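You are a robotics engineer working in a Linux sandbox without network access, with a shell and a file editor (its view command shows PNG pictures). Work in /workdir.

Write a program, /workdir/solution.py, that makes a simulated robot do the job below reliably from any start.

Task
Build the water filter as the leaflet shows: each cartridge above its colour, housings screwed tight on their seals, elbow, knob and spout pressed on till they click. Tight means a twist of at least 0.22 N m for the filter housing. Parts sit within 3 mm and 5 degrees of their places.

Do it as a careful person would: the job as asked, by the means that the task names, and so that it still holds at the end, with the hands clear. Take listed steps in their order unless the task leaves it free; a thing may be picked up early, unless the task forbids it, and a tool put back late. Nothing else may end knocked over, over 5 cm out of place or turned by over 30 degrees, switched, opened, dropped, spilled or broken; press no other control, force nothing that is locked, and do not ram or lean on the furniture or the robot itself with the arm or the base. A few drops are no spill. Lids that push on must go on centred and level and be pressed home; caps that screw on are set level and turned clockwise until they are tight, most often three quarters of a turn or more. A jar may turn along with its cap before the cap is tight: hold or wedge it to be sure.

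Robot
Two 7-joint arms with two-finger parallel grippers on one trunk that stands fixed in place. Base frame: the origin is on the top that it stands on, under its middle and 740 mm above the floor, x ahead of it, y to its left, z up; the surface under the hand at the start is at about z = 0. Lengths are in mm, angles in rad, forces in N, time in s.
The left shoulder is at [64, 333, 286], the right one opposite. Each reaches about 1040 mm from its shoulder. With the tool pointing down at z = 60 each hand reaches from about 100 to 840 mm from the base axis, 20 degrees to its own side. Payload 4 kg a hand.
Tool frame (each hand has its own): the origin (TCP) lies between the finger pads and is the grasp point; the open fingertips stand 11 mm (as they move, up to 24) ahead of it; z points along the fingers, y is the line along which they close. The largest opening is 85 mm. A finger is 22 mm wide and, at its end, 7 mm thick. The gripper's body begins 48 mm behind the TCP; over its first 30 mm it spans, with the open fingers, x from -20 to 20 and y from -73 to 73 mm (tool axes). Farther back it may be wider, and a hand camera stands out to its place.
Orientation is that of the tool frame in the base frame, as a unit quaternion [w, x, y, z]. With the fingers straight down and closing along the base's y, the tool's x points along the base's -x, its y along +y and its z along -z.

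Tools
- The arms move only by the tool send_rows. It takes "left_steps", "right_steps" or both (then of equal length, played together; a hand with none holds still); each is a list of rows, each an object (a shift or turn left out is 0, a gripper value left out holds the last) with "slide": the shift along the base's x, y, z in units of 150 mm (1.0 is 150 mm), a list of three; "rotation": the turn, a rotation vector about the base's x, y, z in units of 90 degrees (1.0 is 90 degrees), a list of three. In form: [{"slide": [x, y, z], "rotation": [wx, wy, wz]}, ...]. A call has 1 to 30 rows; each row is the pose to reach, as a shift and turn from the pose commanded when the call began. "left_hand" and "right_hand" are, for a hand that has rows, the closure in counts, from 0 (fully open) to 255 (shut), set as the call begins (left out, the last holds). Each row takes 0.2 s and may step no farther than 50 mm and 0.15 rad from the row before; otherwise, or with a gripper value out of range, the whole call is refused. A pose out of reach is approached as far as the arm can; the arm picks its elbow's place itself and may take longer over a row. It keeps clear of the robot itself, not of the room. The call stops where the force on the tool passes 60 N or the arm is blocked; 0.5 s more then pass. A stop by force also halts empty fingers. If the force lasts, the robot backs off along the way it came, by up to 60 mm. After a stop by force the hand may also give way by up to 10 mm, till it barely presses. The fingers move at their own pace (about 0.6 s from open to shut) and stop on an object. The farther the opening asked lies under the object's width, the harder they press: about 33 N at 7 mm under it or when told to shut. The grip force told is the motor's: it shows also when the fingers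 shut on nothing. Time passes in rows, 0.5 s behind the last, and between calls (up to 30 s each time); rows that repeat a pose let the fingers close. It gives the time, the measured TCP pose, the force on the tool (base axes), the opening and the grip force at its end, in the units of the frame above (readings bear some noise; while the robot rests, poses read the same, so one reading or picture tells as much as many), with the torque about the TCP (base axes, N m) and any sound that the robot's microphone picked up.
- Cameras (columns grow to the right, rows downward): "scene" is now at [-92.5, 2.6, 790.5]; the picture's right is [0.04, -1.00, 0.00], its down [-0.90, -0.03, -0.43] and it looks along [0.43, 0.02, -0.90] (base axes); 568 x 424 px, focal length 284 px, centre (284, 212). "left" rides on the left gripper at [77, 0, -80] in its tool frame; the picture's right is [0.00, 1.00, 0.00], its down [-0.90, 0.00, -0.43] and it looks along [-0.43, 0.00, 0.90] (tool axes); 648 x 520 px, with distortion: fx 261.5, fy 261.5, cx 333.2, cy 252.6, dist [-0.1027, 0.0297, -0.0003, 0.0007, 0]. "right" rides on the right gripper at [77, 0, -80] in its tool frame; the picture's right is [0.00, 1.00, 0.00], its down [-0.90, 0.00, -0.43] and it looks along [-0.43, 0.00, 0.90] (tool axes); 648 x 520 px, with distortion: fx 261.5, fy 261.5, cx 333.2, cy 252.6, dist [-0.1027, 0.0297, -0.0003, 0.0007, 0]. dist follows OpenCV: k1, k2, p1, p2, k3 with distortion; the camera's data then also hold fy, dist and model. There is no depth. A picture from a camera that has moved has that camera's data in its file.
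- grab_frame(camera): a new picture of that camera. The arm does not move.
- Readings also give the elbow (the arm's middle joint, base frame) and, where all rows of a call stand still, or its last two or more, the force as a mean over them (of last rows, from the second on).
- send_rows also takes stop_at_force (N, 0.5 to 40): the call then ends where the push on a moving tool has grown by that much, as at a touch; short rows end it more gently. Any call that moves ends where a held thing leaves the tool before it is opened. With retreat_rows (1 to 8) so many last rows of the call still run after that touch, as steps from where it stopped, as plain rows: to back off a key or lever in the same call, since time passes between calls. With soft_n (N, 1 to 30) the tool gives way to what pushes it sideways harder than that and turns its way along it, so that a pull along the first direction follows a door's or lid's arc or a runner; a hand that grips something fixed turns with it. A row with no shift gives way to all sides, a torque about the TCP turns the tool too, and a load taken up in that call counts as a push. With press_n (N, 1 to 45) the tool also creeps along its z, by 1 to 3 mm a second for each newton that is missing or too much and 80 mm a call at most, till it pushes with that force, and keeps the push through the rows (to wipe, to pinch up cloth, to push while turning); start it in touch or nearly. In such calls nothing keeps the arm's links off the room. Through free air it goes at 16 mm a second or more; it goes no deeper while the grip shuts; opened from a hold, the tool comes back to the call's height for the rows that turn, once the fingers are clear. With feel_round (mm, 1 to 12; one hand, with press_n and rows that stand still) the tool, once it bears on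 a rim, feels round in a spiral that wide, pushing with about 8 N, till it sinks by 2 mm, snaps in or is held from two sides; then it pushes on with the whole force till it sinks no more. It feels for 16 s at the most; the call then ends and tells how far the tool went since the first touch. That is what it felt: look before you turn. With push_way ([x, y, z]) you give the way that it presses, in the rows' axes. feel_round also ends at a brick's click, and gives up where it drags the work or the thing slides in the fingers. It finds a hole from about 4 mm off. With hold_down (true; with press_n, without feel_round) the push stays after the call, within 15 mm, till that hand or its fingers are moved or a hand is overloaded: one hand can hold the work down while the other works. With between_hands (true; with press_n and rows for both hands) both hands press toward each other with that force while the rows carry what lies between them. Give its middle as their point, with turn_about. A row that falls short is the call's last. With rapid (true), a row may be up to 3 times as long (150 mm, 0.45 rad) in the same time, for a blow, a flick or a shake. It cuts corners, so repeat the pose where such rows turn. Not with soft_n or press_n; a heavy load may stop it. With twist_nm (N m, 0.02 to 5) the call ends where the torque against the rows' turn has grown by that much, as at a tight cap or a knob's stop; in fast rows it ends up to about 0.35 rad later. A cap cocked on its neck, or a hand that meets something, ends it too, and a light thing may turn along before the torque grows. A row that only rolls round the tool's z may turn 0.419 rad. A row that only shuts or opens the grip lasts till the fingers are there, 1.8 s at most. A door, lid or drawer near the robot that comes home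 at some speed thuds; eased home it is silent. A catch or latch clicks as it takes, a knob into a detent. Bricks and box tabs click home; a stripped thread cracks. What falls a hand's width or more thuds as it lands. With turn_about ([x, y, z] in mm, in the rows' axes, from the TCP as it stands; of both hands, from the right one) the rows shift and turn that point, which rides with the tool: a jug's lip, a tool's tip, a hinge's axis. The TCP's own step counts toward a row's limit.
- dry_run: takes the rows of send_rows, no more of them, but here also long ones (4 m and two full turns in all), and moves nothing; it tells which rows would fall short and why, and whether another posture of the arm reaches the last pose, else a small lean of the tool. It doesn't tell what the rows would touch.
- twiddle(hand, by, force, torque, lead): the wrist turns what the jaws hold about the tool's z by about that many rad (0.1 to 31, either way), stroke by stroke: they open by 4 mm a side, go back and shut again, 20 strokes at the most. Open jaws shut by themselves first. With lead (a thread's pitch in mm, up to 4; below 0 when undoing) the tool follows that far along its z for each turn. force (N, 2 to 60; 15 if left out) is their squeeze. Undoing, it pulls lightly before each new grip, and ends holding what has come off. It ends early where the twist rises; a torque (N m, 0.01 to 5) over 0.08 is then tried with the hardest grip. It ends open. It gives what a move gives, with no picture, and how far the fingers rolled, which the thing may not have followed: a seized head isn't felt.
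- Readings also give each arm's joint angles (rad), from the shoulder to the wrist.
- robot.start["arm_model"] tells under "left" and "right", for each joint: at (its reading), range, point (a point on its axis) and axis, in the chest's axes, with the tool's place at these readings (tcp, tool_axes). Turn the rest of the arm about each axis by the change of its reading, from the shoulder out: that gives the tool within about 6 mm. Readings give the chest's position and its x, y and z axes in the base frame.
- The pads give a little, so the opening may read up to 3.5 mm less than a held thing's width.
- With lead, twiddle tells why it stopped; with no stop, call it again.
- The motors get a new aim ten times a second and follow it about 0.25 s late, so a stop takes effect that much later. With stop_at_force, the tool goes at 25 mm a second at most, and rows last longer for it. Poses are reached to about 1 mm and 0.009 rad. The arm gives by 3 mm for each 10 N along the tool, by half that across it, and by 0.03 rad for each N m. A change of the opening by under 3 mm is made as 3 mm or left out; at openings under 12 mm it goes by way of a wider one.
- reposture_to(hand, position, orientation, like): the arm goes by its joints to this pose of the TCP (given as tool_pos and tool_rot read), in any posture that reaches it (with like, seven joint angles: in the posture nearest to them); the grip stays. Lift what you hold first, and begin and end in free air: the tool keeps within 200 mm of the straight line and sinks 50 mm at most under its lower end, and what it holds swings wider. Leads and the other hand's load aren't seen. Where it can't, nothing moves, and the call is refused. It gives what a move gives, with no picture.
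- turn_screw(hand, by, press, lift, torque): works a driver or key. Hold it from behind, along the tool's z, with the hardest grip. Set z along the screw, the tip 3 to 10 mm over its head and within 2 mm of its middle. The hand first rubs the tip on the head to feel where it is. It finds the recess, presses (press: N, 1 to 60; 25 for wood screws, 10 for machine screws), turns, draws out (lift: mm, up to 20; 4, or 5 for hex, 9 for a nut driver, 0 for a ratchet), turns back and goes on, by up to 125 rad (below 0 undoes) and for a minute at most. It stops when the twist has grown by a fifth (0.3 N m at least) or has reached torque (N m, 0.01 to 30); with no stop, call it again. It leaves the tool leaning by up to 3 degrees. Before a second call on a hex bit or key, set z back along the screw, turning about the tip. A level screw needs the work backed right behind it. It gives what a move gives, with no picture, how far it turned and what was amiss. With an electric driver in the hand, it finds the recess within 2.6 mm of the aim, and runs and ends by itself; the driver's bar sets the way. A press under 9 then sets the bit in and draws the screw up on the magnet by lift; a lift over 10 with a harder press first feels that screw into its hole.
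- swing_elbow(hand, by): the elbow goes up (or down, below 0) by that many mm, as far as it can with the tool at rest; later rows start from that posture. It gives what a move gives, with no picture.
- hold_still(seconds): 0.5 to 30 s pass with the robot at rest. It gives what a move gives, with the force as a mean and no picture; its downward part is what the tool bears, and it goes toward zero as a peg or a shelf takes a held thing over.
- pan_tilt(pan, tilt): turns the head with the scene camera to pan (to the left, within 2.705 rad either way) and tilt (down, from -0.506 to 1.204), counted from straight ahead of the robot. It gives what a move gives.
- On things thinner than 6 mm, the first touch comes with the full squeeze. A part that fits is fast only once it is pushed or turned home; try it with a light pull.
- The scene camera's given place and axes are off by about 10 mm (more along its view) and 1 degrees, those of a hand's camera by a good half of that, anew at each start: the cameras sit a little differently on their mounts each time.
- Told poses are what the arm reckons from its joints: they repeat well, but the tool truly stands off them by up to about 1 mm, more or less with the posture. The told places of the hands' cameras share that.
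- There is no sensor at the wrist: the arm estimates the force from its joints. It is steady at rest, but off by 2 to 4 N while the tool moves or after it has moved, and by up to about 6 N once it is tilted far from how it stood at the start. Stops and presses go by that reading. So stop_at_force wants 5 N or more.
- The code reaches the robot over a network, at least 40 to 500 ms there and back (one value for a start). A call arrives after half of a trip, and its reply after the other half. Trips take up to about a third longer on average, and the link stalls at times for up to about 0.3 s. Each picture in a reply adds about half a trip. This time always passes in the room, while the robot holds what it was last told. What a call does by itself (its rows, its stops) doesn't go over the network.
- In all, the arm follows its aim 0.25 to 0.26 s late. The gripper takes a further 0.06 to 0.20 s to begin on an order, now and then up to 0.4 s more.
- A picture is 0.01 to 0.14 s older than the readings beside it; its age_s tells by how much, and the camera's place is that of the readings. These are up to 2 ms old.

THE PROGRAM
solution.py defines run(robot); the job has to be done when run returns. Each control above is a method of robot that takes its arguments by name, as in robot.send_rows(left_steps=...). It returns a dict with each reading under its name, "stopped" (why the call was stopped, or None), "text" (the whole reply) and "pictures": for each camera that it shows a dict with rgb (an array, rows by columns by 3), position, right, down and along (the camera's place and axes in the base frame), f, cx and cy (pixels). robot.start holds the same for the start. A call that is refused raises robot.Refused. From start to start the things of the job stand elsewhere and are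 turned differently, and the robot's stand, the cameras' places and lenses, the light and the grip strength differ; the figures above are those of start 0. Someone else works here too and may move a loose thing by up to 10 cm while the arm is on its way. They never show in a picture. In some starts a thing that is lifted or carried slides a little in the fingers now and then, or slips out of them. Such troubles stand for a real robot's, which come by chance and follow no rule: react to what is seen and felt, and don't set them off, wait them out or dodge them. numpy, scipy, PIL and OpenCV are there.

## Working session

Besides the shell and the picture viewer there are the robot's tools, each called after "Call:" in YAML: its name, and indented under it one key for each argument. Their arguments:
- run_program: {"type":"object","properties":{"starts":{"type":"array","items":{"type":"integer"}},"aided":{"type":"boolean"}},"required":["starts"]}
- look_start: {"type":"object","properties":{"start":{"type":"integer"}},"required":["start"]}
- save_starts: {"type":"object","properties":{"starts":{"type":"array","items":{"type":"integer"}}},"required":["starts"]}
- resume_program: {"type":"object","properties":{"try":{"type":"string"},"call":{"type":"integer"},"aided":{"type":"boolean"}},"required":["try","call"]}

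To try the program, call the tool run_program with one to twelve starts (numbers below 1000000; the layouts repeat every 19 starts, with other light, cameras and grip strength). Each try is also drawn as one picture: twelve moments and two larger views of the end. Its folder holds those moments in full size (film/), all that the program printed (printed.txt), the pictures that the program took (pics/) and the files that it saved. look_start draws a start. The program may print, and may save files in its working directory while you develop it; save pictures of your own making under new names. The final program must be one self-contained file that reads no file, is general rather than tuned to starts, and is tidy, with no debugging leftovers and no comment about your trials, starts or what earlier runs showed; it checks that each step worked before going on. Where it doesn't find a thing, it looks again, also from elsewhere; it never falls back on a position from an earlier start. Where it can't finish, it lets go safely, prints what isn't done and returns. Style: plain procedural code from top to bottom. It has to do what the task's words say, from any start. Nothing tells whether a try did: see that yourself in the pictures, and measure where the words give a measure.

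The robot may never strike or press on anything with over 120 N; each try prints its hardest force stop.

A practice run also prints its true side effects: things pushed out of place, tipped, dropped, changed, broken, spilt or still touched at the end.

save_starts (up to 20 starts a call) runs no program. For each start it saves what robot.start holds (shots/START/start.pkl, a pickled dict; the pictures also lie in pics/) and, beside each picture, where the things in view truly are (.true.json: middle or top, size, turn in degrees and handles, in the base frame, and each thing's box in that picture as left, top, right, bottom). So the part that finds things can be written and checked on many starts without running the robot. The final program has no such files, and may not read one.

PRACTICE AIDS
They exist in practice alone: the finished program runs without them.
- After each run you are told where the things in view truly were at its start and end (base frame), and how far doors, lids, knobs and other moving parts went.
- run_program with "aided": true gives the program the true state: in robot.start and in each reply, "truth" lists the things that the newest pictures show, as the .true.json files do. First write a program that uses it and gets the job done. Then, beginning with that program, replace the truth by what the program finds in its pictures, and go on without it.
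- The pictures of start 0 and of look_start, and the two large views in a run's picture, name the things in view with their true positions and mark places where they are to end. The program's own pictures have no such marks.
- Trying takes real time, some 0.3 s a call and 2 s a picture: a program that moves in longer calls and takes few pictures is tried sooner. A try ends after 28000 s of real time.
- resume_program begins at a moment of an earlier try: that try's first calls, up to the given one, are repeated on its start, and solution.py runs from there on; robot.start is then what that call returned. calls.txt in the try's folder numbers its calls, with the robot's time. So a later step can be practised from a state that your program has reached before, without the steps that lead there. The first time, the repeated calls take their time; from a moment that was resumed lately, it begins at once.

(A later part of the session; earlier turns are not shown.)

```bash
cd /workdir/dev; cat mk.sh; cat src/10_shapes.py src/20_arms.py
```

```text
#!/bin/bash
# mk.sh -> dev build with notes;  mk.sh final -> clean build;  mk.sh X -> dev build + dev/X.py
cd /workdir
if [ "$1" = final ]; then cat dev/src/*.py | grep -v '  #dev$' > solution.py; else cat dev/src/*.py dev/dbg.py > solution.py; [ -n "$1" ] && cat dev/$1.py >> solution.py; fi
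python -c "import ast;ast.parse(open('solution.py').read())"
"""Builds the water filter: seals, cartridges, housings, knob, elbow and spout, in the leaflet's order.

Lengths are in mm. A pose is a 4 x 4 matrix. A part's own frame has its origin at the end that goes
down and z up along its axis; x points along the elbow's branch and the spout's hook.
"""
from functools import cache
from itertools import product
from types import SimpleNamespace

import cv2
import numpy as np
from scipy import ndimage
from scipy.spatial.transform import Rotation

HANDS = ("left", "right")
UP = np.array([0.0, 0.0, 1.0])
S = SimpleNamespace()  # what the robot knows in the current run


class Record(SimpleNamespace):
    """Fields that are equal only to themselves."""
    __eq__, __hash__ = object.__eq__, object.__hash__


class Setback(Exception):
    """A step that did not work and may be tried again."""


# ---------------------------------------------------------------- poses

def shift(x=0.0, y=0.0, z=0.0):
    pose = np.eye(4)
    pose[:3, 3] = x, y, z
    return pose


def turn(axis, degrees):
    pose = np.eye(4)
    pose[:3, :3] = Rotation.from_euler(axis, degrees, degrees=True).as_matrix()
    return pose


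def twist(six):
    """The pose for a shift and a rotation vector, the latter in hundredths of a radian."""
    pose = shift(*six[:3])
    pose[:3, :3] = cv2.Rodrigues(np.asarray(six[3:6], float) / 100)[0]
    return pose


def inverse(pose):
    return np.linalg.inv(pose)


def place(pose, points):
    return points @ np.swapaxes(pose[..., :3, :3], -1, -2) + pose[..., None, :3, 3]


def unit(vector):
    return vector / (np.linalg.norm(vector, axis=-1, keepdims=True) + 1e-12)


def frame_along(origin, axis):
    """A frame with z along the axis and x level."""
    z = unit(np.asarray(axis, float))
    x = unit(np.cross(UP, z)) if abs(z[2]) < 0.999 else unit(np.array([1.0, 0, 0]) - z[0] * z)
    pose = shift(*origin)
    pose[:3, :3] = np.c_[x, np.cross(z, x), z]
    return pose


def heading(vector):
    return np.degrees(np.arctan2(vector[1], vector[0]))


def angle_between(a, b):
    return np.degrees(np.arccos(np.clip(unit(a) @ unit(b), -1, 1)))


# ---------------------------------------------------------------- shapes

def turned(profile, pose=np.eye(4), sides=40):
    """A convex piece turned from (radius, height) pairs: its hull points and a cylinder round it."""
    a = np.arange(sides) * 2 * np.pi / sides
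    points = np.vstack([np.c_[r * np.cos(a), r * np.sin(a), np.full(sides, z)] for r, z in profile])
    radius, (low, high) = max(r for r, _ in profile), (profile[0][1], profile[-1][1])
    return SimpleNamespace(points=place(pose, points), pose=pose @ shift(z=(low + high) / 2),
                           half=np.array([radius, (high - low) / 2]), link=False)


def rod(a, b, radius, sides=20):
    a, b = np.array(a, float), np.array(b, float)
    return turned([(radius, 0), (radius, np.linalg.norm(b - a))], frame_along(a, b - a), sides)


def rim(x, y, z, radius):
    return turned([(radius, 0)], shift(x, y, z))


def block(low, high, pose=np.eye(4), rounded=0.0):
    corners = np.stack(np.meshgrid(*zip(low, high)), -1).reshape(-1, 3).astype(float)
    middle = corners.mean(0)
    if rounded:
        ball = unit(np.stack(np.meshgrid(*[(0, 1, 2.4)] * 3), -1).reshape(-1, 3)[1:])
        corners = np.vstack([corner + np.sign(corner - middle) * (ball - 1) * rounded for corner in corners])
    return SimpleNamespace(points=place(pose, corners), pose=pose @ shift(*middle), half=np.subtract(high, low) / 2, link=False)


def chain(points, radius):
    """Rods from point to point, whose ends show no edges."""
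    links = [rod(a, b, radius, 16) for a, b in zip(points, points[1:])]
    for link in links:
        link.link = True
    return links


ROUND = ("seal", "cartridge", "housing", "knob")
HOOK = [(26 - 26 * np.cos(a), 0, 99.5 + 26 * np.sin(a)) for a in np.linspace(0, np.pi, 9)]
LOOP = [(25 * np.cos(a), 25 * np.sin(a), 2.7) for a in np.linspace(0, 2 * np.pi, 21)]
SHAPES = {
    "seal": chain(LOOP, 2.8),
    "cartridge": [turned([(16.5, 0), (16.5, 6)]), turned([(16, 6), (16, 74)]), turned([(16.5, 74), (16.5, 80)])],
    "housing": [turned([(27.2, 0), (27.2, 17.5)]), turned([(24.7, 17.5), (24.7, 80.5), (22.5, 87.8), (18.5, 91.5)])],
    "knob": [turned([(13.1, 0), (13.1, 21.8), (11.5, 23)])],
    "elbow": [turned([(4, 0), (4.7, 1), (4.7, 13.4)], sides=20), turned([(8.6, 13.4), (8.6, 39.5), (6.9, 41.3)]),
              rod((0, 0, 31.8), (25.7, 0, 31.8), 6.5)],
    "spout": [turned([(3.8, 0), (4.5, 1), (4.5, 14)], sides=20), turned([(11.4, 14), (11.4, 41), (5, 45)]),
              *chain([(0, 0, 45), *HOOK, (52, 0, 87.5)], 4.4)],
}

# The base's frame lies on the table under its middle: x to the back, y towards the inlet.
DECK, NECK_TOP = 34.0, 50.0
NECKS = (85.0, 0.0, -85.0)
INLET, STEM, OUTLET = (0.0, 143.0), (-24.0, -143.0), (24.0, -145.0)
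SHAPES["base"] = [block((-44.3, -164.3, 3), (44.3, 164.3, DECK), rounded=2.2),
                  *[rod((0, y, DECK), (0, y, NECK_TOP), 21.4, 40) for y in NECKS],
                  *[rod((*spot, DECK), (*spot, NECK_TOP), 11.7, 40) for spot in (INLET, OUTLET)],
                  rod((*STEM, 37), (*STEM, NECK_TOP), 3.4)]

# The seal board has two rails under each seal, and at each end a socket that a stem can stand in.
STANDS, STAND_TOP, RAIL_TOP, STEM_LENGTH = (150.0, -150.0), 24.0, 16.0, 13.0
SHAPES["board"] = [block((-33.3, -169.4, 0), (33.3, 169.4, 8.5)),
                   *[rod((0, y, 8.5), (0, y, STAND_TOP), 12.8, 40) for y in STANDS],
                   *[block((x - 2.4, y - 30, 8.5), (x + 2.4, y + 30, RAIL_TOP)) for x in (-10.2, 10.2) for y in NECKS]]

# The rims of holes, which show in pictures besides the outlines.
RIMS = {
    "base": [rim(*INLET, NECK_TOP, 5.6), rim(*OUTLET, NECK_TOP, 6.5), *[rim(0, y, NECK_TOP, 17.9) for y in NECKS]],
    "board": [rim(0, y, STAND_TOP, 5.4) for y in STANDS],
    "cartridge": [rim(0, 0, z, 5) for z in (1.5, 78.5)],
}


@cache
def points_of(kind):
    return np.vstack([piece.points for piece in SHAPES[kind]])


def depth_field(piece, pose, points):
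    """The signed distance of the points from a piece of a thing that has this pose."""
    own = pose @ piece.pose
    local = (points - own[:3, 3]) @ own[:3, :3]
    if len(piece.half) == 2:
        local = np.stack([np.hypot(local[..., 0], local[..., 1]), local[..., 2]], -1)
    out = np.abs(local) - piece.half
    return np.linalg.norm(np.maximum(out, 0), axis=-1) + np.minimum(out.max(-1), 0)


def balls_of(kind):
    """Spheres (x, y, z, radius) that roughly fill a part."""
    balls = []
    for piece in SHAPES[kind]:
        radius, half = piece.half
        reach = max(half - 0.6 * radius, 0)
        for z in np.linspace(-reach, reach, int(2 * reach / radius) + 2):
            balls.append([*place(piece.pose, np.array([[0, 0, z]]))[0], radius])
    return np.array(balls)


# ---------------------------------------------------------------- the arms

OPEN = 85.0
TRUNK = [rod((0, 0, 0), (0, 0, 90), 50), block((-100, -27, 86), (73, 27, 110)),
         rod((0, 0, 100), (-110, 0, 760), 32), rod((-110, 0, 700), (-110, 0, 900), 100),
         *[rod((60, y, 0), (60, y, 330), 54) for y in (330, -330)]]
BESIDE = {hand: [rod((60, y, 250), (60, y, 1000), 72)] for hand, y in zip(HANDS, (-330, 330))}  # the other arm, parked


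def tip_reach(width):
    """How far the fingertips stand ahead of the tool's origin at an opening."""
    return np.sqrt(57.15 ** 2 - (width / 2 - 4.9) ** 2) - 32


def finger_balls(width):
    """Spheres in the tool's frame that fill both fingers with their links."""
    y, z = width / 2, tip_reach(width)
    one = [(x, y + t, z, 0) for x in (-11, 11) for t in (0, 7)]
    one += [(x, y + 3.5, z - d, 3.5) for x in (-7.5, 0, 7.5) for d in (3.5, 12, 22, 33)]
    one += [(0, y + 8, z - d, 7) for d in (12, 22, 32)]
    one += [(x, y + t, z - d, 9) for x in (-7, 7) for t, d in ((9, 44), (24, 50))]
    one += [(x, (y + 24) * (1 - k) + 60 * k, (z - 50) * (1 - k) - 82 * k, 10) for x in (-6, 6) for k in (0.5, 1)]
    one += [(x, (y + 9) / 2 + 6, (z - 44) / 2 - 38, 9) for x in (-11, 11)]
    one = np.array(one)
    return np.vstack([one, one * [1, -1, 1, 1]])


HAND_BALLS = np.array([(0, y, -64, 17) for y in (-16, 0, 16)] + [(0, y, -86, 21) for y in (-25, 25)]
                      + [(0, 0, z, 41) for z in (-120, -155, -190, -225, -260)]
                      + [(-43, y, z, 17) for y in (-7, 7) for z in (-93, -106)]
                      + [(80, 0, -97, 26), (50, 0, -112, 12)] + [(60, y, -153, 21) for y in (-28, 0, 28)], float)


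def hand_balls(width):
    return np.vstack([finger_balls(width), HAND_BALLS])


def learn_arm(model, chest):
    axes = unit(np.array(model["axis"], float))
    cross = np.array([np.cross(np.eye(3), axis) for axis in axes])
    tool = shift(*(np.array(model["tcp"]) + chest))
    tool[:3, :3] = Rotation.from_matrix(np.array(model["tool_axes"]).T).as_matrix()
    return SimpleNamespace(at=np.array(model["at"]), axes=axes, cross=cross, tool=tool,
                           points=np.array(model["point"]) + chest, limits=np.array(model["range"]))


def forward(hand, joints):
    """Tool poses, joint places and joint axes for rows of joint angles."""
    arm = S.arms[hand]
    change = np.atleast_2d(joints) - arm.at
    pose = np.tile(np.eye(4), (len(change), 1, 1))
    points, axes = [], []
    for i, (k, point) in enumerate(zip(arm.cross, arm.points)):
        points.append(pose[:, :3, :3] @ point + pose[:, :3, 3])
        axes.append(pose[:, :3, :3] @ arm.axes[i])
        a = change[:, i, None, None]
        step = np.eye(3) + np.sin(a) * k + (1 - np.cos(a)) * (k @ k)
        pose[:, :3, :3] = pose[:, :3, :3] @ step
        pose[:, :3, 3] = points[-1] - pose[:, :3, :3] @ point
    return pose @ arm.tool, np.stack(points, 1), np.stack(axes, 1)


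def converge(hand, joints, goals, rounds):
    """Moves rows of joint angles the least way to the goal poses; also gives what is left, in mm."""
    for k in range(rounds + 1):
        tool, points, axes = forward(hand, joints)
        spin = 0.5 * np.cross(tool[:, :3, :3], goals[..., :3, :3], axis=-2).sum(-1)
        error = np.c_[(goals[..., :3, 3] - tool[:, :3, 3]) / 1000, spin]
        if k == rounds:
            return joints, np.linalg.norm(error, axis=1) * 1000
        jac = np.concatenate([np.cross(axes, tool[:, None, :3, 3] - points) / 1000, axes], 2)
        gain = np.linalg.solve(np.swapaxes(jac, 1, 2) @ jac + 1e-5 * np.eye(6), error[..., None])
        joints = joints + np.clip((jac @ gain)[..., 0], -0.3, 0.3)


def zyz_angles(rot):
    """Both sets of z-y-z angles of rotation matrices."""
    first = np.stack([np.arctan2(rot[..., 1, 2], rot[..., 0, 2]), np.arccos(np.clip(rot[..., 2, 2], -1, 1)),
                      np.arctan2(rot[..., 2, 1], -rot[..., 2, 0])], -1)
    second = np.stack([first[..., 0] + np.pi, -first[..., 1], first[..., 2] + np.pi], -1)
    return first, second


def postures(hand, goals):
    """Joint angles that reach the goal poses with the elbow swung to several places, and their goals' numbers."""
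    tool, points, axes = (v[0] for v in forward(hand, np.zeros(7)))
    shoulder = np.r_[points[0, :2], points[1, 2]]
    upper, fore, reach = np.diff([points[1, 2], points[3, 2], points[5, 2], tool[2, 3]])
    swings = np.radians([0, -20, 20, -40, 40, -62, 62, -85, 85])
    index, swing = np.repeat(np.arange(len(goals)), len(swings)), np.tile(swings, len(goals))[:, None]
    span = goals[index, :3, 3] - reach * goals[index, :3, 2] - shoulder
    far = np.linalg.norm(span, axis=1, keepdims=True)
    keep = (far[:, 0] > 235) & (far[:, 0] < upper + fore - 8)
    index, swing, far, along = index[keep], swing[keep], far[keep], unit(span[keep])
    side = unit(np.cross(UP, along))
    out = np.cross(along, side) * np.cos(swing) + side * np.sin(swing)
    cos = (upper ** 2 + far ** 2 - fore ** 2) / (2 * upper * far)
    z3, y3 = cos * along + np.sqrt(1 - cos ** 2) * out, np.cross(out, along)
    z4 = unit(far * along - upper * z3)
    bend = np.arccos((z3 * z4).sum(1, keepdims=True))
    wrist = np.stack([np.cross(y3, z4), y3, z4], 1) @ goals[index, :3, :3] @ tool[:3, :3].T
    rows = np.vstack([np.c_[a, bend, b] for a in zyz_angles(np.stack([np.cross(y3, z3), y3, z3], 2))
                      for b in zyz_angles(wrist)])
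    rows = (rows * np.sign(axes.sum(1)) + np.pi) % (2 * np.pi) - np.pi
    index = np.tile(index, 4)
    keep = joint_room(hand, rows) > -0.05
    if not keep.any():
        return rows[keep], index[keep]
    rows, left = converge(hand, rows[keep], goals[index[keep]], 4)
    return rows[left < 1], index[keep][left < 1]


def joint_room(hand, joints):
    """How far the nearest joint is from its stop, in rad; the elbow needs less of that than the others."""
    limits = S.arms[hand].limits
    return (np.minimum(joints - limits[:, 0], limits[:, 1] - joints) * [1, 1, 1, 2.5, 1, 1, 1]).min(-1)


def arm_balls(points, axes):
    """Centres and radii of spheres that fill the upper arm and the forearm."""
    k = np.array([0.3, 0.5, 0.7, 0.88])[:, None]
    shoulder, elbow, wrist = points[:, 1, None], points[:, 3, None], points[:, 5, None]
    sides = np.array([-1.0, 1.0])[:, None]
    centres = [shoulder + k * (elbow - shoulder), elbow + 28 * sides * axes[:, 3, None],
               elbow + k * (wrist - elbow), wrist + 20 * sides * axes[:, 5, None]]
    return np.concatenate(centres, 1), np.array([54] * 4 + [52] * 2 + [50, 46, 44, 44] + [42] * 2, float)


def other_hand(hand):
    return HANDS[1 - HANDS.index(hand)]


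def tool_pose(hand):
    w, x, y, z = S.read[hand + "_tool_rot"]
    pose = shift(*S.read[hand + "_tool_pos"])
    pose[:3, :3] = Rotation.from_quat([x, y, z, w]).as_matrix()
    return pose


def joints_of(hand):
    return np.array(S.read[hand + "_joint angles"])


def width_of(hand):
    return S.read[hand + "_grip_width"]


# ---------------------------------------------------------------- keeping clear

FAR = 40.0  # gaps wider than this are all the same
BACK, RIGHT, CEILING = -200.0, -700.0, 1150.0  # the arms keep within these bounds


def gap_to_pieces(pieces, pose, centres, radii, gap):
    """Lowers the spheres' gaps to their distances from the pieces."""
    corners = place(pose, np.vstack([piece.points for piece in pieces]))
    reach = (radii + FAR)[:, None]
    near = np.flatnonzero(((centres > corners.min(0) - reach) & (centres < corners.max(0) + reach)).all(1))
    if len(near):
        for piece in pieces:
            gap[near] = np.minimum(gap[near], depth_field(piece, pose, centres[near]) - radii[near])


def room_gap(centres, radii, skip=None, table=True, fences=True):
    """The least gap, for each row of spheres, to the table, the room and all things but the skipped one."""
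    shape = centres.shape[:-1]
    centres, radii = centres.reshape(-1, 3), np.broadcast_to(radii, shape).ravel()
    x, y, z = centres.T
    gap = np.minimum(FAR, np.minimum.reduce([x - BACK, y - RIGHT, S.wall - y, CEILING - z]) - radii)
    if table:
        gap = np.minimum(gap, z - radii)
    if fences and S.furniture:
        gap_to_pieces(S.furniture, np.eye(4), centres, radii, gap)
    if S.clutter is not None:
        cells = ((centres - S.clutter.origin) / S.clutter.cell).T
        near = np.flatnonzero(((cells >= 0) & (cells <= np.array(S.clutter.field.shape)[:, None] - 1)).all(0))
        gap[near] = np.minimum(gap[near], ndimage.map_coordinates(S.clutter.field, cells[:, near], order=1) - radii[near])
    for thing in S.things:
        if thing is not skip and thing.pose is not None:
            gap_to_pieces(SHAPES[thing.kind], thing.pose, centres, radii, gap)
    return gap.reshape(shape).min(-1)


def trunk_gap(centres, radii, limbs=()):
    """The least gap, for each row of spheres, to the trunk, the arms' feet and these limbs."""
    shape = centres.shape[:-1]
    centres, radii = centres.reshape(-1, 3), np.broadcast_to(radii, shape).ravel()
    gap = np.full(len(radii), FAR)
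    for piece in (*TRUNK, *limbs):
        gap_to_pieces([piece], np.eye(4), centres, radii, gap)
    return gap.reshape(shape).min(-1)


def limbs_of(hand):
    """Rods that cover an arm as it stands now."""
    tool, points, _ = (v[0] for v in forward(hand, joints_of(hand)))
    ends = [*points[[1, 3, 5]], tool[:3, 3]]
    return ([rod(a, b, radius, 6) for a, b, radius in zip(ends, ends[1:], (70, 70, 100))]
            + [rod(point - 70 * UP, point + 70 * UP, 70, 6) for point in ends[:3]])


def limb_gap(hand, joints, others):
    """The least gap of the arm's links, and of the hand to its own upper arm. It is also made small near singular
    postures and near those that the arm would not take."""
    tool, points, axes = forward(hand, joints)
    centres, radii = arm_balls(points, axes)
    grip = place(tool, HAND_BALLS[:, :3])
    own = np.linalg.norm(grip[:, :, None] - centres[:, None, :4], axis=-1) - HAND_BALLS[:, 3, None] - radii[:4]
    jac = np.concatenate([np.cross(axes, tool[:, None, :3, 3] - points) / 400, axes], 2)
    return np.minimum.reduce([room_gap(centres, radii), trunk_gap(centres[:, 1:], radii[1:], others), own.min((1, 2)),
                              1200 * np.linalg.svd(jac, compute_uv=False)[:, -1],
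                              *[100 * np.linalg.norm(joints - barred, axis=1) - 10 for barred in S.barred[hand]]])


def hand_gap(tools, balls, others):
    centres = place(tools, balls[:, :3])
    return np.minimum(room_gap(centres, balls[:, 3]), trunk_gap(centres, balls[:, 3], others))


def carried_balls(hand):
    """Spheres in the tool's frame for the hand as it is now, with what it holds."""
    balls, held = hand_balls(width_of(hand)), S.held[hand]
    if held:
        own = balls_of(held.kind)
        balls = np.vstack([balls, np.c_[place(held.in_hand, own[:, :3]), own[:, 3]]])
    return balls


def rank_ways(hand, ways, costs):
    """Of several ways, each a list of tool poses to pass in straight lines, those that the arm can take, the best first.

    Each comes as its total cost, its number and the joint angles at its first pose.
    """
    if not len(ways):
        return []
    ways = np.array(ways)
    rows, index = postures(hand, ways[:, 0])
    now, room, gap, bent = rows, joint_room(hand, rows), np.full(len(rows), FAR), np.abs(rows[:, 5])
    for leg in range(ways.shape[1]):
        for k in (1 / 3, 2 / 3, 1) if leg and len(rows) else ():
            now, left = converge(hand, now, ways[index, leg - 1] * (1 - k) + ways[index, leg] * k, 2)
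            room = np.minimum(room, np.where(left < 2, joint_room(hand, now), -1))
            bent = np.minimum(bent, np.abs(now[:, 5]))
        keep = room > 0.1
        if keep.any():
            gap[keep] = np.minimum(gap[keep], limb_gap(hand, now[keep], BESIDE[hand]))
        rows, now, index, room, gap, bent = (v[keep & (gap > 8)] for v in (rows, now, index, room, gap, bent))
    costs = costs + S.doubt * S.dice.random(len(ways))  # after setbacks, other ways get their chance
    score = (costs[index] + 6 * np.maximum(0.45 - room, 0) + 0.08 * np.maximum(30 - gap, 0)
             + 5 * np.maximum(0.4 - bent, 0) + 1.5 * np.maximum(0.7 - now[:, 3], 0)
             + 0.25 * np.linalg.norm(rows - joints_of(hand), axis=1) + 0.5 * np.abs(rows[:, 1]))
    order = np.argsort(score)
    return [(score[k], index[k], rows[k]) for k in order[np.sort(np.unique(index[order], return_index=True)[1])]]


# ---------------------------------------------------------------- moving

def call(name, **arguments):
    reply = getattr(S.robot, name)(**arguments)
    S.read.update({key: value for key, value in reply.items() if key != "pictures"})
    note_call(name, arguments, reply)  #dev
    heard = str(reply.get("heard"))
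    if "snap" in heard or "pop" in heard:  # a part has gone home, or has come out again
        S.clicked = heard.rfind("snap") > heard.rfind("pop")
    for hand, thing in S.held.items():
        if thing and width_of(hand) < thing.width - 4:
            S.held[hand], thing.last_seen = None, tool_pose(hand)[:2, 3]
            raise Setback(f"the {thing.name} slipped out of the fingers")
    return reply


def send(hand, rows, width=None, **options):
    """Sends rows of (shift in mm, rotation vector in rad), with an opening in mm."""
    options[hand + "_steps"] = [{"slide": [float(v) / 150 for v in slide], "rotation": [float(v) * 2 / np.pi for v in spin]}
                                for slide, spin in rows]
    if width is not None:
        options[hand + "_hand"] = int(np.clip(round((OPEN + 0.2 - width) * 3), 0, 255))
    return call("send_rows", **options)


def stand_still(count):
    return [(np.zeros(3), np.zeros(3))] * count


def glide(hand, goal, step=20.0, **options):
    """Moves the tool in a straight line."""
    now = tool_pose(hand)
    slide, spin = goal[:3, 3] - now[:3, 3], Rotation.from_matrix(goal[:3, :3] @ now[:3, :3].T).as_rotvec()
    count = int(np.clip(np.ceil(max(np.linalg.norm(slide) / step, np.linalg.norm(spin) / 0.1)), 1, 30))
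    return send(hand, [(slide * k / count, spin * k / count) for k in range(1, count + 1)], **options)


def set_width(hand, width):
    return send(hand, stand_still(1), width)


def leg_gap(hand, start, end, balls, others):
    """The gaps along a straight way in joint space."""
    count = int(np.abs(end - start).max() / 0.04) + 2
    rows = np.linspace(start, end, count)
    return np.minimum(limb_gap(hand, rows, others), hand_gap(forward(hand, rows)[0], balls, others))


def find_route(hand, start, end):
    """Joint angles to pass between two postures so that nothing is touched, by growing a tree of paths from each."""
    balls, others, limits = carried_balls(hand), limbs_of(other_hand(hand)), S.arms[hand].limits
    ends = [leg_gap(hand, q, q, balls, others)[0] for q in (start, end)]

    def advance(a, b):
        gaps = leg_gap(hand, a, b, balls, others)
        rows = np.linspace(a, b, len(gaps))
        need = [gap - 2 + 20 * np.abs(rows - q).max(1) for gap, q in zip(ends, (start, end))]
        blocked = np.flatnonzero(gaps < np.minimum.reduce([*need, np.full(len(gaps), 20.0)]))
        return rows[max(blocked[0] - 3, 0)] if len(blocked) else b

    def free(a, b):
        return advance(a, b) is b

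    def shortened(path):
        if len(path) < 2:
            return []
        k = next((k for k in range(len(path) - 1, 1, -1) if free(path[0], path[k])), 1)
        return [path[k]] + shortened(path[k:])

    if free(start, end):
        return [end]
    trees = [[[start]], [[end]]]
    for tree, q in zip(trees, (start, end)):
        pose = forward(hand, q)[0]
        for rise in ((0, 0, 70), (0, -30, 140), (-40, -60, 220)):
            via = converge(hand, q[None], shift(*rise) @ pose, 6)[0][0]
            if joint_room(hand, via) > 0.05 and free(tree[-1][-1], via):
                tree.append(tree[-1] + [via])
    for a, b in sorted(product(*trees), key=lambda pair: len(pair[0]) + len(pair[1]))[1:]:
        if free(a[-1], b[-1]):
            return a[1:] + b[::-1]
    for attempt in range(400):
        mix = S.dice.random(7)
        via = start * mix + end * (1 - mix) + S.dice.normal(0, 0.2 + attempt / 200, 7)
        via = np.clip(via, limits[:, 0] + 0.1, limits[:, 1] - 0.1)
        for tree in trees[::(-1) ** attempt]:
            goal, nearest = via, min(tree, key=lambda path: np.linalg.norm(path[-1] - via))
            via = advance(nearest[-1], goal)
            tree.append(nearest + [via])
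        if via is goal:
            return shortened(trees[0][-1] + trees[1][-1][-2::-1])
    raise Setback(f"no clear way for the {hand} arm")


def hop(hand, joints, pose):
    """A step through joint space, so short that the arm has no cause to stray. Tells whether it took that posture."""
    x, y, z, w = Rotation.from_matrix(pose[:3, :3]).as_quat()
    try:
        reply = call("reposture_to", hand=hand, position=[float(v) for v in pose[:3, 3]],
                     orientation=[float(v) for v in (w, x, y, z)], like=[float(v) for v in joints])
    except S.robot.Refused:
        reply = None
    asked, taken = forward(hand, [joints, joints_of(hand)])[1][:, 3]
    if not reply or reply["stopped"] or np.linalg.norm(asked - taken) > 60:
        S.barred[hand].append(joints)
        note(f"BARRED {joints}")  #dev
        if reply and reply["stopped"]:
            raise Setback(reply["stopped"])
        return False
    return True


def follow_route(hand, joints, pose=None):
    for _ in range(4):
        route = [joints_of(hand), *find_route(hand, joints_of(hand), joints)]
        rows = np.vstack([np.linspace(a, b, int(np.linalg.norm(b - a) / 0.36) + 2)[1:] for a, b in zip(route, route[1:])])
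        poses = forward(hand, rows)[0]
        if pose is not None:
            poses[-1] = pose
        if all(hop(hand, row, goal) for row, goal in zip(rows, poses)):
            return
    raise Setback(f"the {hand} arm does not take the posture asked")


def park(hand):
    """Raises an arm upright, out of the other arm's way and out of the head's view."""
    now, limits = joints_of(hand), S.arms[hand].limits
    if forward(hand, now)[1][0, 5, 2] > 930:
        return
    steps = np.linspace(-2.4, 2.4, 9)
    rows = np.array([[now[0] + a, 0.04 * np.sign(now[1]), now[2] + b, 0.6, now[4] + c, bend, now[6]]
                     for a in steps for b in steps[2:-2] for c in steps[2:-2] for bend in (-1.3, 1.3)])
    rows = np.clip(rows, limits[:, 0] + 0.2, limits[:, 1] - 0.2)
    others, (tools, points, _) = limbs_of(other_hand(hand)), forward(hand, rows)
    gap = np.minimum(limb_gap(hand, rows, others), hand_gap(tools, carried_balls(hand), others))
    x, y, z = tools[:, :3, 3].T
    astray = np.maximum([200 - x, 60 - points[:, 5, 0], 100 - y * (0.5 if hand == "left" else -0.5), 900 - z], 0).sum(0)
    follow_route(hand, rows[np.argmin(np.linalg.norm(rows - now, axis=1) + 0.3 * (FAR - gap) + 0.02 * astray)])


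def travel(hand, joints, pose):
    park(other_hand(hand))
    follow_route(hand, joints, pose)


def go_to_one_of(hand, poses, costs, margin=15):
    """Takes the tool to the best of some poses that is clear, and tells whether there was one."""
    poses = np.array(poses)
    gaps = hand_gap(poses, carried_balls(hand), BESIDE[hand])
    poses, costs = poses[gaps > margin], (costs + 0.03 * (FAR - gaps))[gaps > margin]
    for _, index, joints in rank_ways(hand, poses[:, None], costs):
        travel(hand, joints, poses[index])
        return True
    return False
```

```bash
cd /workdir/dev; cat src/30_pictures.py src/32_fit.py
```

```text
# ---------------------------------------------------------------- pictures

MOUNT = shift(77, 0, -80) @ turn("y", -25.45) @ turn("z", 90)  # a hand camera's nominal place in the tool's frame
COARSE = 3  # pixels to a cell of the picture of the robot itself


def ramp(values, low, high):
    return np.clip((values - low) / (high - low), 0, 1)


def robot_balls():
    """Spheres that fill the whole robot as it stands now."""
    balls = []
    for hand in HANDS:
        tool, points, axes = forward(hand, joints_of(hand))
        centres, radii = arm_balls(points, axes)
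        own = np.vstack([hand_balls(width_of(hand)), [(0, y, -55, 13) for y in (-18, -9, 0, 9, 18)]])
        own = own[np.linalg.norm(own[:, :3] - MOUNT[:3, 3], axis=1) > own[:, 3] + 30]
        balls += [np.c_[centres[0], radii + 8], [[*points[0, 1], 75]],
                  np.c_[place(tool_pose(hand), own[:, :3]), np.maximum(own[:, 3], 2) + 1]]
    balls.append([(60, y, z, 52) for y in (330, -330) for z in range(35, 330, 35)])
    balls.append([(0, 0, 35, 52), (0, 0, 70, 50), (52, 0, 98, 30)] + [(15 - z / 4, 0, z, 34) for z in range(100, 700, 35)])
    return np.vstack(balls)


def make_view(camera, picture):
    """A picture with its camera, and its colours as they differ from the mat's."""
    told = shift(*picture["position"])
    told[:3, :3] = Rotation.from_matrix(np.array([picture["right"], picture["down"], picture["along"]]).T).as_matrix()
    tool = tool_pose(camera) if camera in HANDS else None
    if camera in HANDS:
        told[:3, 3] = tool[:3, 3] + told[:3, :3] @ MOUNT[:3, :3].T @ MOUNT[:3, 3]
    logs = np.log(cv2.GaussianBlur(picture["rgb"].astype(np.float32), (0, 0), 0.8) + 6)
    light, red, blue = logs[..., 1], logs[..., 0] - logs[..., 1], logs[..., 2] - logs[..., 1]
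    green = np.where(light > 4, -np.maximum(red, blue), -1)
    mat = green > np.percentile(green, 93) - 0.06
    S.tints[camera].append([np.median(red[mat]), np.median(blue[mat])])
    tint = np.median(S.tints[camera], 0)
    colour = np.dstack([light - np.median(light[mat]), red - tint[0], blue - tint[1]]).astype(np.float32)
    held = [(thing, tool_pose(hand) @ thing.in_hand) for hand, thing in S.held.items() if thing]
    return Record(camera=camera, told=told, colour=colour, rgb=picture["rgb"], robot=robot_balls(), shade=None, held=held,
                           tool=tool,  #dev
                           focus=np.array([picture["f"], picture.get("fy", picture["f"])]),
                           centre=np.array([picture["cx"], picture["cy"]]), dist=np.array(picture.get("dist", np.zeros(5))))


def look(camera):
    return make_view(camera, S.robot.grab_frame(camera=camera)["pictures"][camera])


def eye(view):
    """The camera's pose, corrected for how it sits on its mount."""
    return view.told @ twist(S.mounts[view.camera])


def pixels(view, local):
    """Where points given in the camera's frame lie in the picture."""
    depth = np.maximum(local[..., 2], 1e-3)
    x, y = np.clip(local[..., 0] / depth, -3, 3), np.clip(local[..., 1] / depth, -3, 3)
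    k1, k2, p1, p2, k3 = (float(k) for k in view.dist)
    r = x * x + y * y
    scale = 1 + r * (k1 + r * (k2 + r * k3))
    bent = [x * scale + 2 * p1 * x * y + p2 * (r + 2 * x * x), y * scale + p1 * (r + 2 * y * y) + 2 * p2 * x * y]
    return np.stack([v * float(f) + float(c) for v, f, c in zip(bent, view.focus, view.centre)], -1)


def sample(image, spots, outside=cv2.BORDER_REPLICATE):
    flat = spots.reshape(len(spots), -1, 2).astype(np.float32)
    return cv2.remap(image, flat, None, cv2.INTER_LINEAR, borderMode=outside).reshape(spots.shape[:-1] + image.shape[2:])


def shade(view):
    """For each cell of the picture, how far the camera sees before the robot is in the way."""
    if view.shade is None:
        rows, columns = np.mgrid[:view.rgb.shape[0]:COARSE, :view.rgb.shape[1]:COARSE]
        lens = np.array([[view.focus[0], 0, view.centre[0]], [0, view.focus[1], view.centre[1]], [0, 0, 1]])
        flat = cv2.undistortPoints(np.dstack([columns, rows]).reshape(-1, 1, 2).astype(float), lens, view.dist)[:, 0]
        rays = unit(np.c_[flat, np.ones(len(flat))]).astype(np.float32)
        reach = np.full(len(rays), 5000, np.float32)
        for centre, radius in zip(place(inverse(eye(view)), view.robot[:, :3]), view.robot[:, 3]):
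            limit = centre @ centre - radius ** 2
            if limit > 0 and centre[2] > -radius:
                along = rays @ centre.astype(np.float32)
                hit = np.flatnonzero(along > np.sqrt(limit))
                reach[hit] = np.minimum(reach[hit], along[hit] - np.sqrt(np.maximum(along[hit] ** 2 - limit, 0)))
        view.shade = cv2.erode(reach.reshape(rows.shape), np.ones((3, 3)))
    return view.shade


def sight(view, points):
    """Where points lie in the picture, and whether the camera sees them past the robot."""
    local = place(inverse(eye(view)).astype(points.dtype), points)
    spots = pixels(view, local)
    reach = cv2.remap(shade(view), (spots / COARSE).reshape(len(spots), -1, 2).astype(np.float32), None, cv2.INTER_NEAREST)
    inside = ((spots > 3) & (spots < np.array(view.rgb.shape[1::-1]) - 4)).all(-1) & (local[..., 2] > 10)
    return spots, inside & (reach.reshape(inside.shape) ** 2 > (local * local).sum(-1))


# ---------------------------------------------------------------- fitting shapes to edges

CONTRAST = np.array([[1 / 3, 1 / 3, 1 / 3], [1.3, -1.3, 0], [0, -1.3, 1.3]], np.float32)
# Edges of one open finger in the tool's frame; the other finger's are their mirror images.
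FINGER_EDGES = np.array([[(9.3, 42.8, 8.8), (9.3, 49.1, 8.9)], [(-7.5, 42.8, 10.7), (9.6, 42.9, 10.5)],
                         [(-11.9, 43, -25.1), (-11.7, 43.05, 9.7)], [(10.2, 49.2, 8.9), (10.3, 49.7, 2.7)],
                         [(6.2, 56.55, -9.9), (6, 56.75, -23)], [(8.15, 60.6, -33.05), (8.45, 65.4, -35.1)],
                         [(15.7, 19.1, -61.75), (16.15, 29.2, -50.1)], [(10.35, 9, -49.4), (9.85, 18.5, -49.15)],
                         [(12.1, 72.5, -45), (13.15, 74.4, -61.1)]])


def outline(view, piece, pose):
    """Points along the outline of a convex piece, and the outline's direction at each."""
    points = place(pose, piece.points)
    local = place(inverse(eye(view)), points[:, :3])
    points, local = points[local[:, 2] > 10], local[local[:, 2] > 10]
    if len(points) < 3:
        return points[:0], points[:0]
    flat = local[:, :2] / local[:, 2:] * view.focus
    first = cv2.convexHull(flat.astype(np.float32), returnPoints=False)[:, 0]
    second = np.roll(first, -1)
    lengths = np.linalg.norm(flat[second] - flat[first], axis=1) + 1e-9
    ends = np.cumsum(lengths)
    count = int(np.clip(ends[-1] / 3, 4, 400))
    along = (np.arange(count) + 0.5) * ends[-1] / count
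    k = np.searchsorted(ends, along)
    a, b, share = first[k], second[k], 1 - (ends[k] - along) / lengths[k]
    share = share * local[a, 2] / (share * local[a, 2] + (1 - share) * local[b, 2])
    tangents = unit(points[b] - points[a])
    keep = np.abs(tangents @ (pose @ piece.pose)[:3, 2]) >= (0.9 if piece.link else 0)
    return (points[a] + (points[b] - points[a]) * share[:, None])[keep], tangents[keep]


def covered(view, points, owners, kind, pose, skip):
    """Which points on a thing are hidden from the camera by its other pieces or by other things."""
    hidden = np.zeros(len(points), bool)
    rays = unit(eye(view)[:3, 3] - points)
    others = [(other.kind, at) for other, at in [(other, other.pose) for other in S.things] + view.held
              if other is not skip and at is not None]
    for number, (other, at) in enumerate([(kind, pose)] + others):
        for index, piece in enumerate(SHAPES[other]):
            middle, size = (at @ piece.pose)[:3, 3], np.linalg.norm(piece.half)
            nearest = ((middle - points) * rays).sum(1)
            test = (np.linalg.norm(points + rays * np.maximum(nearest, 0)[:, None] - middle, axis=1) < size + 1) & ~hidden
            test &= (owners != index) | (number > 0)
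            if test.any():
                steps = np.maximum(nearest[test, None] + np.linspace(-size, size, 16 if size < 60 else 90), 2)
                depth = depth_field(piece, at, points[test, None] + rays[test, None] * steps[..., None])
                hidden[test] = depth.min(1) < (0.3 if number else -0.2)
    return hidden


def search_edges(view, points, tangents, reach):
    """For points on expected edges: how far off the picture's edges lie, how strong they are, and the change
    of that distance as the points move."""
    to_camera = inverse(eye(view))
    spots, *moved = (pixels(view, place(to_camera, points + 0.01 * step)) for step in (0, tangents, *np.eye(3)))
    along = unit(moved[0] - spots)
    normals = np.c_[along[:, 1], -along[:, 0]]
    slopes = np.stack([((other - spots) * normals).sum(1) / 0.01 for other in moved[1:]], 1)
    steps = np.arange(-reach - 1.5, reach + 1.6, 0.5)
    image = view.rgb.astype(np.float32)
    profile = sum(sample(image, (spots + k * along)[:, None] + steps[:, None] * normals[:, None]) for k in (-1, 0, 1)) / 3
    rise, steps = np.linalg.norm((profile[:, 4:] - profile[:, :-4]) @ CONTRAST.T, axis=2), steps[2:-2]
    peaks = (rise[:, 1:-1] >= rise[:, :-2]) & (rise[:, 1:-1] > rise[:, 2:])
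    k = np.argmax(peaks * np.sqrt(rise[:, 1:-1]) * np.exp(-0.5 * (steps[1:-1] / reach) ** 2), 1) + 1
    a, b, c = (rise[np.arange(len(k)), k + d] for d in (-1, 0, 1))
    offsets = steps[k] + 0.25 * np.clip((a - c) / np.minimum(a - 2 * b + c, -1e-6), -2, 2)
    return SimpleNamespace(points=points, spots=spots, normals=normals, slopes=slopes, offsets=offsets,
                           weights=ramp(b, 7, 20) * peaks.any(1))


def edges_of(view, thing, pose, reach):
    """The picture's edges near those parts of a thing's outline that the camera should see, or None."""
    lines = [outline(view, piece, pose) for piece in SHAPES[thing.kind] + RIMS.get(thing.kind, [])]
    points, tangents = (np.vstack(v) for v in zip(*lines))
    owners = np.repeat(np.arange(len(lines)), [len(line[0]) for line in lines])
    seen = sight(view, points)[1] if len(points) else np.zeros(0, bool)
    if seen.any():
        seen[seen] = ~covered(view, points[seen], owners[seen], thing.kind, pose, thing)
    return search_edges(view, points[seen], tangents[seen], reach) if seen.sum() > 3 else None


def all_edges(views, thing, pose, reach):
    """Pairs of a view and a thing's edges in it. The housings on the base count as part of it."""
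    parts = [(thing, pose)] + [(part, pose @ part.seat) for part in S.things
                               if thing is S.base and part.kind == "housing" and part.seat is not None]
    pairs = [(view, edges_of(view, part, at, reach)) for view in views for part, at in parts]
    return [(view, edges) for view, edges in pairs if edges]


def motion_slopes(edges, frame):
    """The change of the edges' distances with a twist of the thing in this frame."""
    slopes, points = edges.slopes @ frame[:3, :3], place(inverse(frame), edges.points)
    return np.c_[slopes, np.cross(points, slopes) / 100]


def robust_step(slopes, offsets, weights, now, spread, tolerance):
    """The step that best explains the offsets, with outliers played down and with the unknowns held near zero."""
    step, stiffness = np.zeros(len(now)), 1 / np.square(spread)
    for _ in range(4):
        trust = weights / (1 + ((offsets - slopes @ step) / tolerance) ** 2) ** 2
        step = np.linalg.solve(slopes.T @ (slopes * trust[:, None]) + np.diag(stiffness),
                               slopes.T @ (offsets * trust) - stiffness * now)
    return step


def middle_of(kind, pose):
    points = place(pose, points_of(kind))
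    return (points.min(0) + points.max(0)) / 2


def apart(kind, pose, other):
    """How far a thing's middle at one pose lies from its middle at another."""
    return np.linalg.norm(middle_of(kind, pose) - middle_of(kind, other))


def distance_between(thing, other):
    if thing.pose is None or other.pose is None:
        return np.inf
    return np.linalg.norm(middle_of(thing.kind, thing.pose) - middle_of(other.kind, other.pose))


def fit(views, thing, pose, spread, reaches=(5, 4, 3, 2, 2), frame=None):
    """Moves a thing from this pose, as freely as the spread allows, onto its edges in the views.

    Gives the new pose and the share of its outline that lies on edges.
    """
    frame = shift(*middle_of(thing.kind, pose)) if frame is None else frame
    change, share = np.zeros(6), 0.0
    for reach in reaches:
        now = frame @ twist(change) @ inverse(frame) @ pose
        found = [edges for _, edges in all_edges(views, thing, now, reach)]
        if not found:
            break
        slopes = np.vstack([motion_slopes(edges, frame @ shift(*change[:3])) for edges in found])
        offsets, weights = (np.concatenate(v) for v in zip(*[(edges.offsets, edges.weights) for edges in found]))
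        step = robust_step(slopes, offsets, weights, change, spread, 0.4 + reach / 2)
        change = change + step
        share = (weights * (np.abs(offsets - slopes @ step) < 1.2)).sum() / max(len(weights), 15)
    return frame @ twist(change) @ inverse(frame) @ pose, share


def best_of(fits):
    """Of pairs of a pose and its share, the one that fits best."""
    return max(fits, key=lambda pair: pair[1])


def best_slide(views, thing, pose, across, along):
    """The pose slid over the table, by up to so much across and along its y, to where its outline meets the most edges."""
    grid = np.stack(np.meshgrid(np.arange(-across, across + 0.1, 0.75), np.arange(-along, along + 0.1, 0.75), 0), -1)
    slides = place(turn("z", heading(pose[:3, 1]) - 90), grid.reshape(-1, 3)).astype(np.float32)
    score = -0.01 * np.linalg.norm(slides, axis=1)
    for view, edges in all_edges(views, thing, pose, 1):
        spots, image = pixels(view, place(inverse(eye(view)), edges.points[::2] + slides[:, None])), view.rgb.astype(np.float32)
        rise = sample(image, spots + edges.normals[::2]) - sample(image, spots - edges.normals[::2])
        score += np.sqrt(np.minimum(np.linalg.norm(rise @ CONTRAST.T, axis=2), 60)).sum(1)
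    return shift(*slides[np.argmax(score)]) @ pose


def finger_edges(view):
    """Points along the open fingers' edges as the camera's mount is told to be, and the edges' directions."""
    lines = np.vstack([FINGER_EDGES, FINGER_EDGES[:, ::-1] * [1, -1, 1]])
    shares = [(line, k) for line in lines for k in np.arange(0.7, np.linalg.norm(line[1] - line[0]), 1.4)]
    tangents = np.array([unit(line[1] - line[0]) for line, _ in shares])
    points = np.array([line[0] for line, _ in shares]) + tangents * np.array([[k] for _, k in shares])
    tool = view.told @ inverse(MOUNT)
    return place(tool, points), tangents @ tool[:3, :3].T


def find_fingers(views):
    """A first guess of how a hand's camera sits on its mount, from where its pictures show the open fingers."""
    view = views[0]
    light = np.mean([np.clip(other.colour[..., 0], -1.5, -0.3) for other in views], 0)
    light = cv2.GaussianBlur(light.astype(np.float32), (0, 0), 2)
    points, tangents = (v[::2] for v in finger_edges(view))
    normals = search_edges(view, points, tangents, 1).normals
    steps = np.arange(-21, 21.1, 1.5)
    shifts = np.stack(np.meshgrid(steps[4:-4], steps[4:-4], steps), -1).reshape(-1, 3)
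    spots = pixels(view, place(inverse(view.told), points) - shifts[:, None])
    score = ((sample(light, spots + 3 * normals) - sample(light, spots - 3 * normals)) * (spots[..., 1] < len(light) - 3)).sum(1)
    S.mounts[view.camera] = np.r_[shifts[np.argmax(score)], 0, 0, 0]


def calibrate(views, things, reaches):
    """Fits the cameras' mounts, and the places of things that stand flat on the table, to all views at once."""
    cameras = list(S.mounts)
    spread = np.r_[np.tile([8, 8, 8, 1.5, 1.5, 1.5], len(cameras)), np.tile([50, 50, 0.001, 0.001, 0.001, 30], len(things))]
    for reach in reaches:
        slopes, offsets, weights = [], [], []
        for view in views:
            found = [(len(cameras) + k, edges_of(view, thing, thing.pose, reach)) for k, thing in enumerate(things)]
            if view.camera in HANDS:
                points, tangents = finger_edges(view)
                found.append((None, search_edges(view, points, tangents, reach)))
                found[-1][1].weights *= 0.3 * (found[-1][1].spots[:, 1] < len(view.rgb) - 5)
            for k, edges in found:
                if edges:
                    rows = np.zeros((len(edges.offsets), len(cameras) + len(things), 6))
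                    rows[:, cameras.index(view.camera)] = -motion_slopes(edges, eye(view))
                    if k:
                        rows[:, k] = motion_slopes(edges, things[k - len(cameras)].pose)
                    slopes.append(rows.reshape(len(rows), -1))
                    offsets.append(edges.offsets)
                    weights.append(edges.weights)
        now = np.r_[np.ravel([S.mounts[camera] for camera in cameras]), np.zeros(6 * len(things))]
        steps = robust_step(np.vstack(slopes), np.concatenate(offsets), np.concatenate(weights), now, spread, 0.4 + reach / 2)
        steps = steps.reshape(-1, 6)
        for camera, step in zip(cameras, steps):
            S.mounts[camera] = S.mounts[camera] + step
        for thing, step in zip(things, steps[len(cameras):]):
            thing.pose = thing.pose @ twist(step)
    for view in views:
        view.shade = None
```

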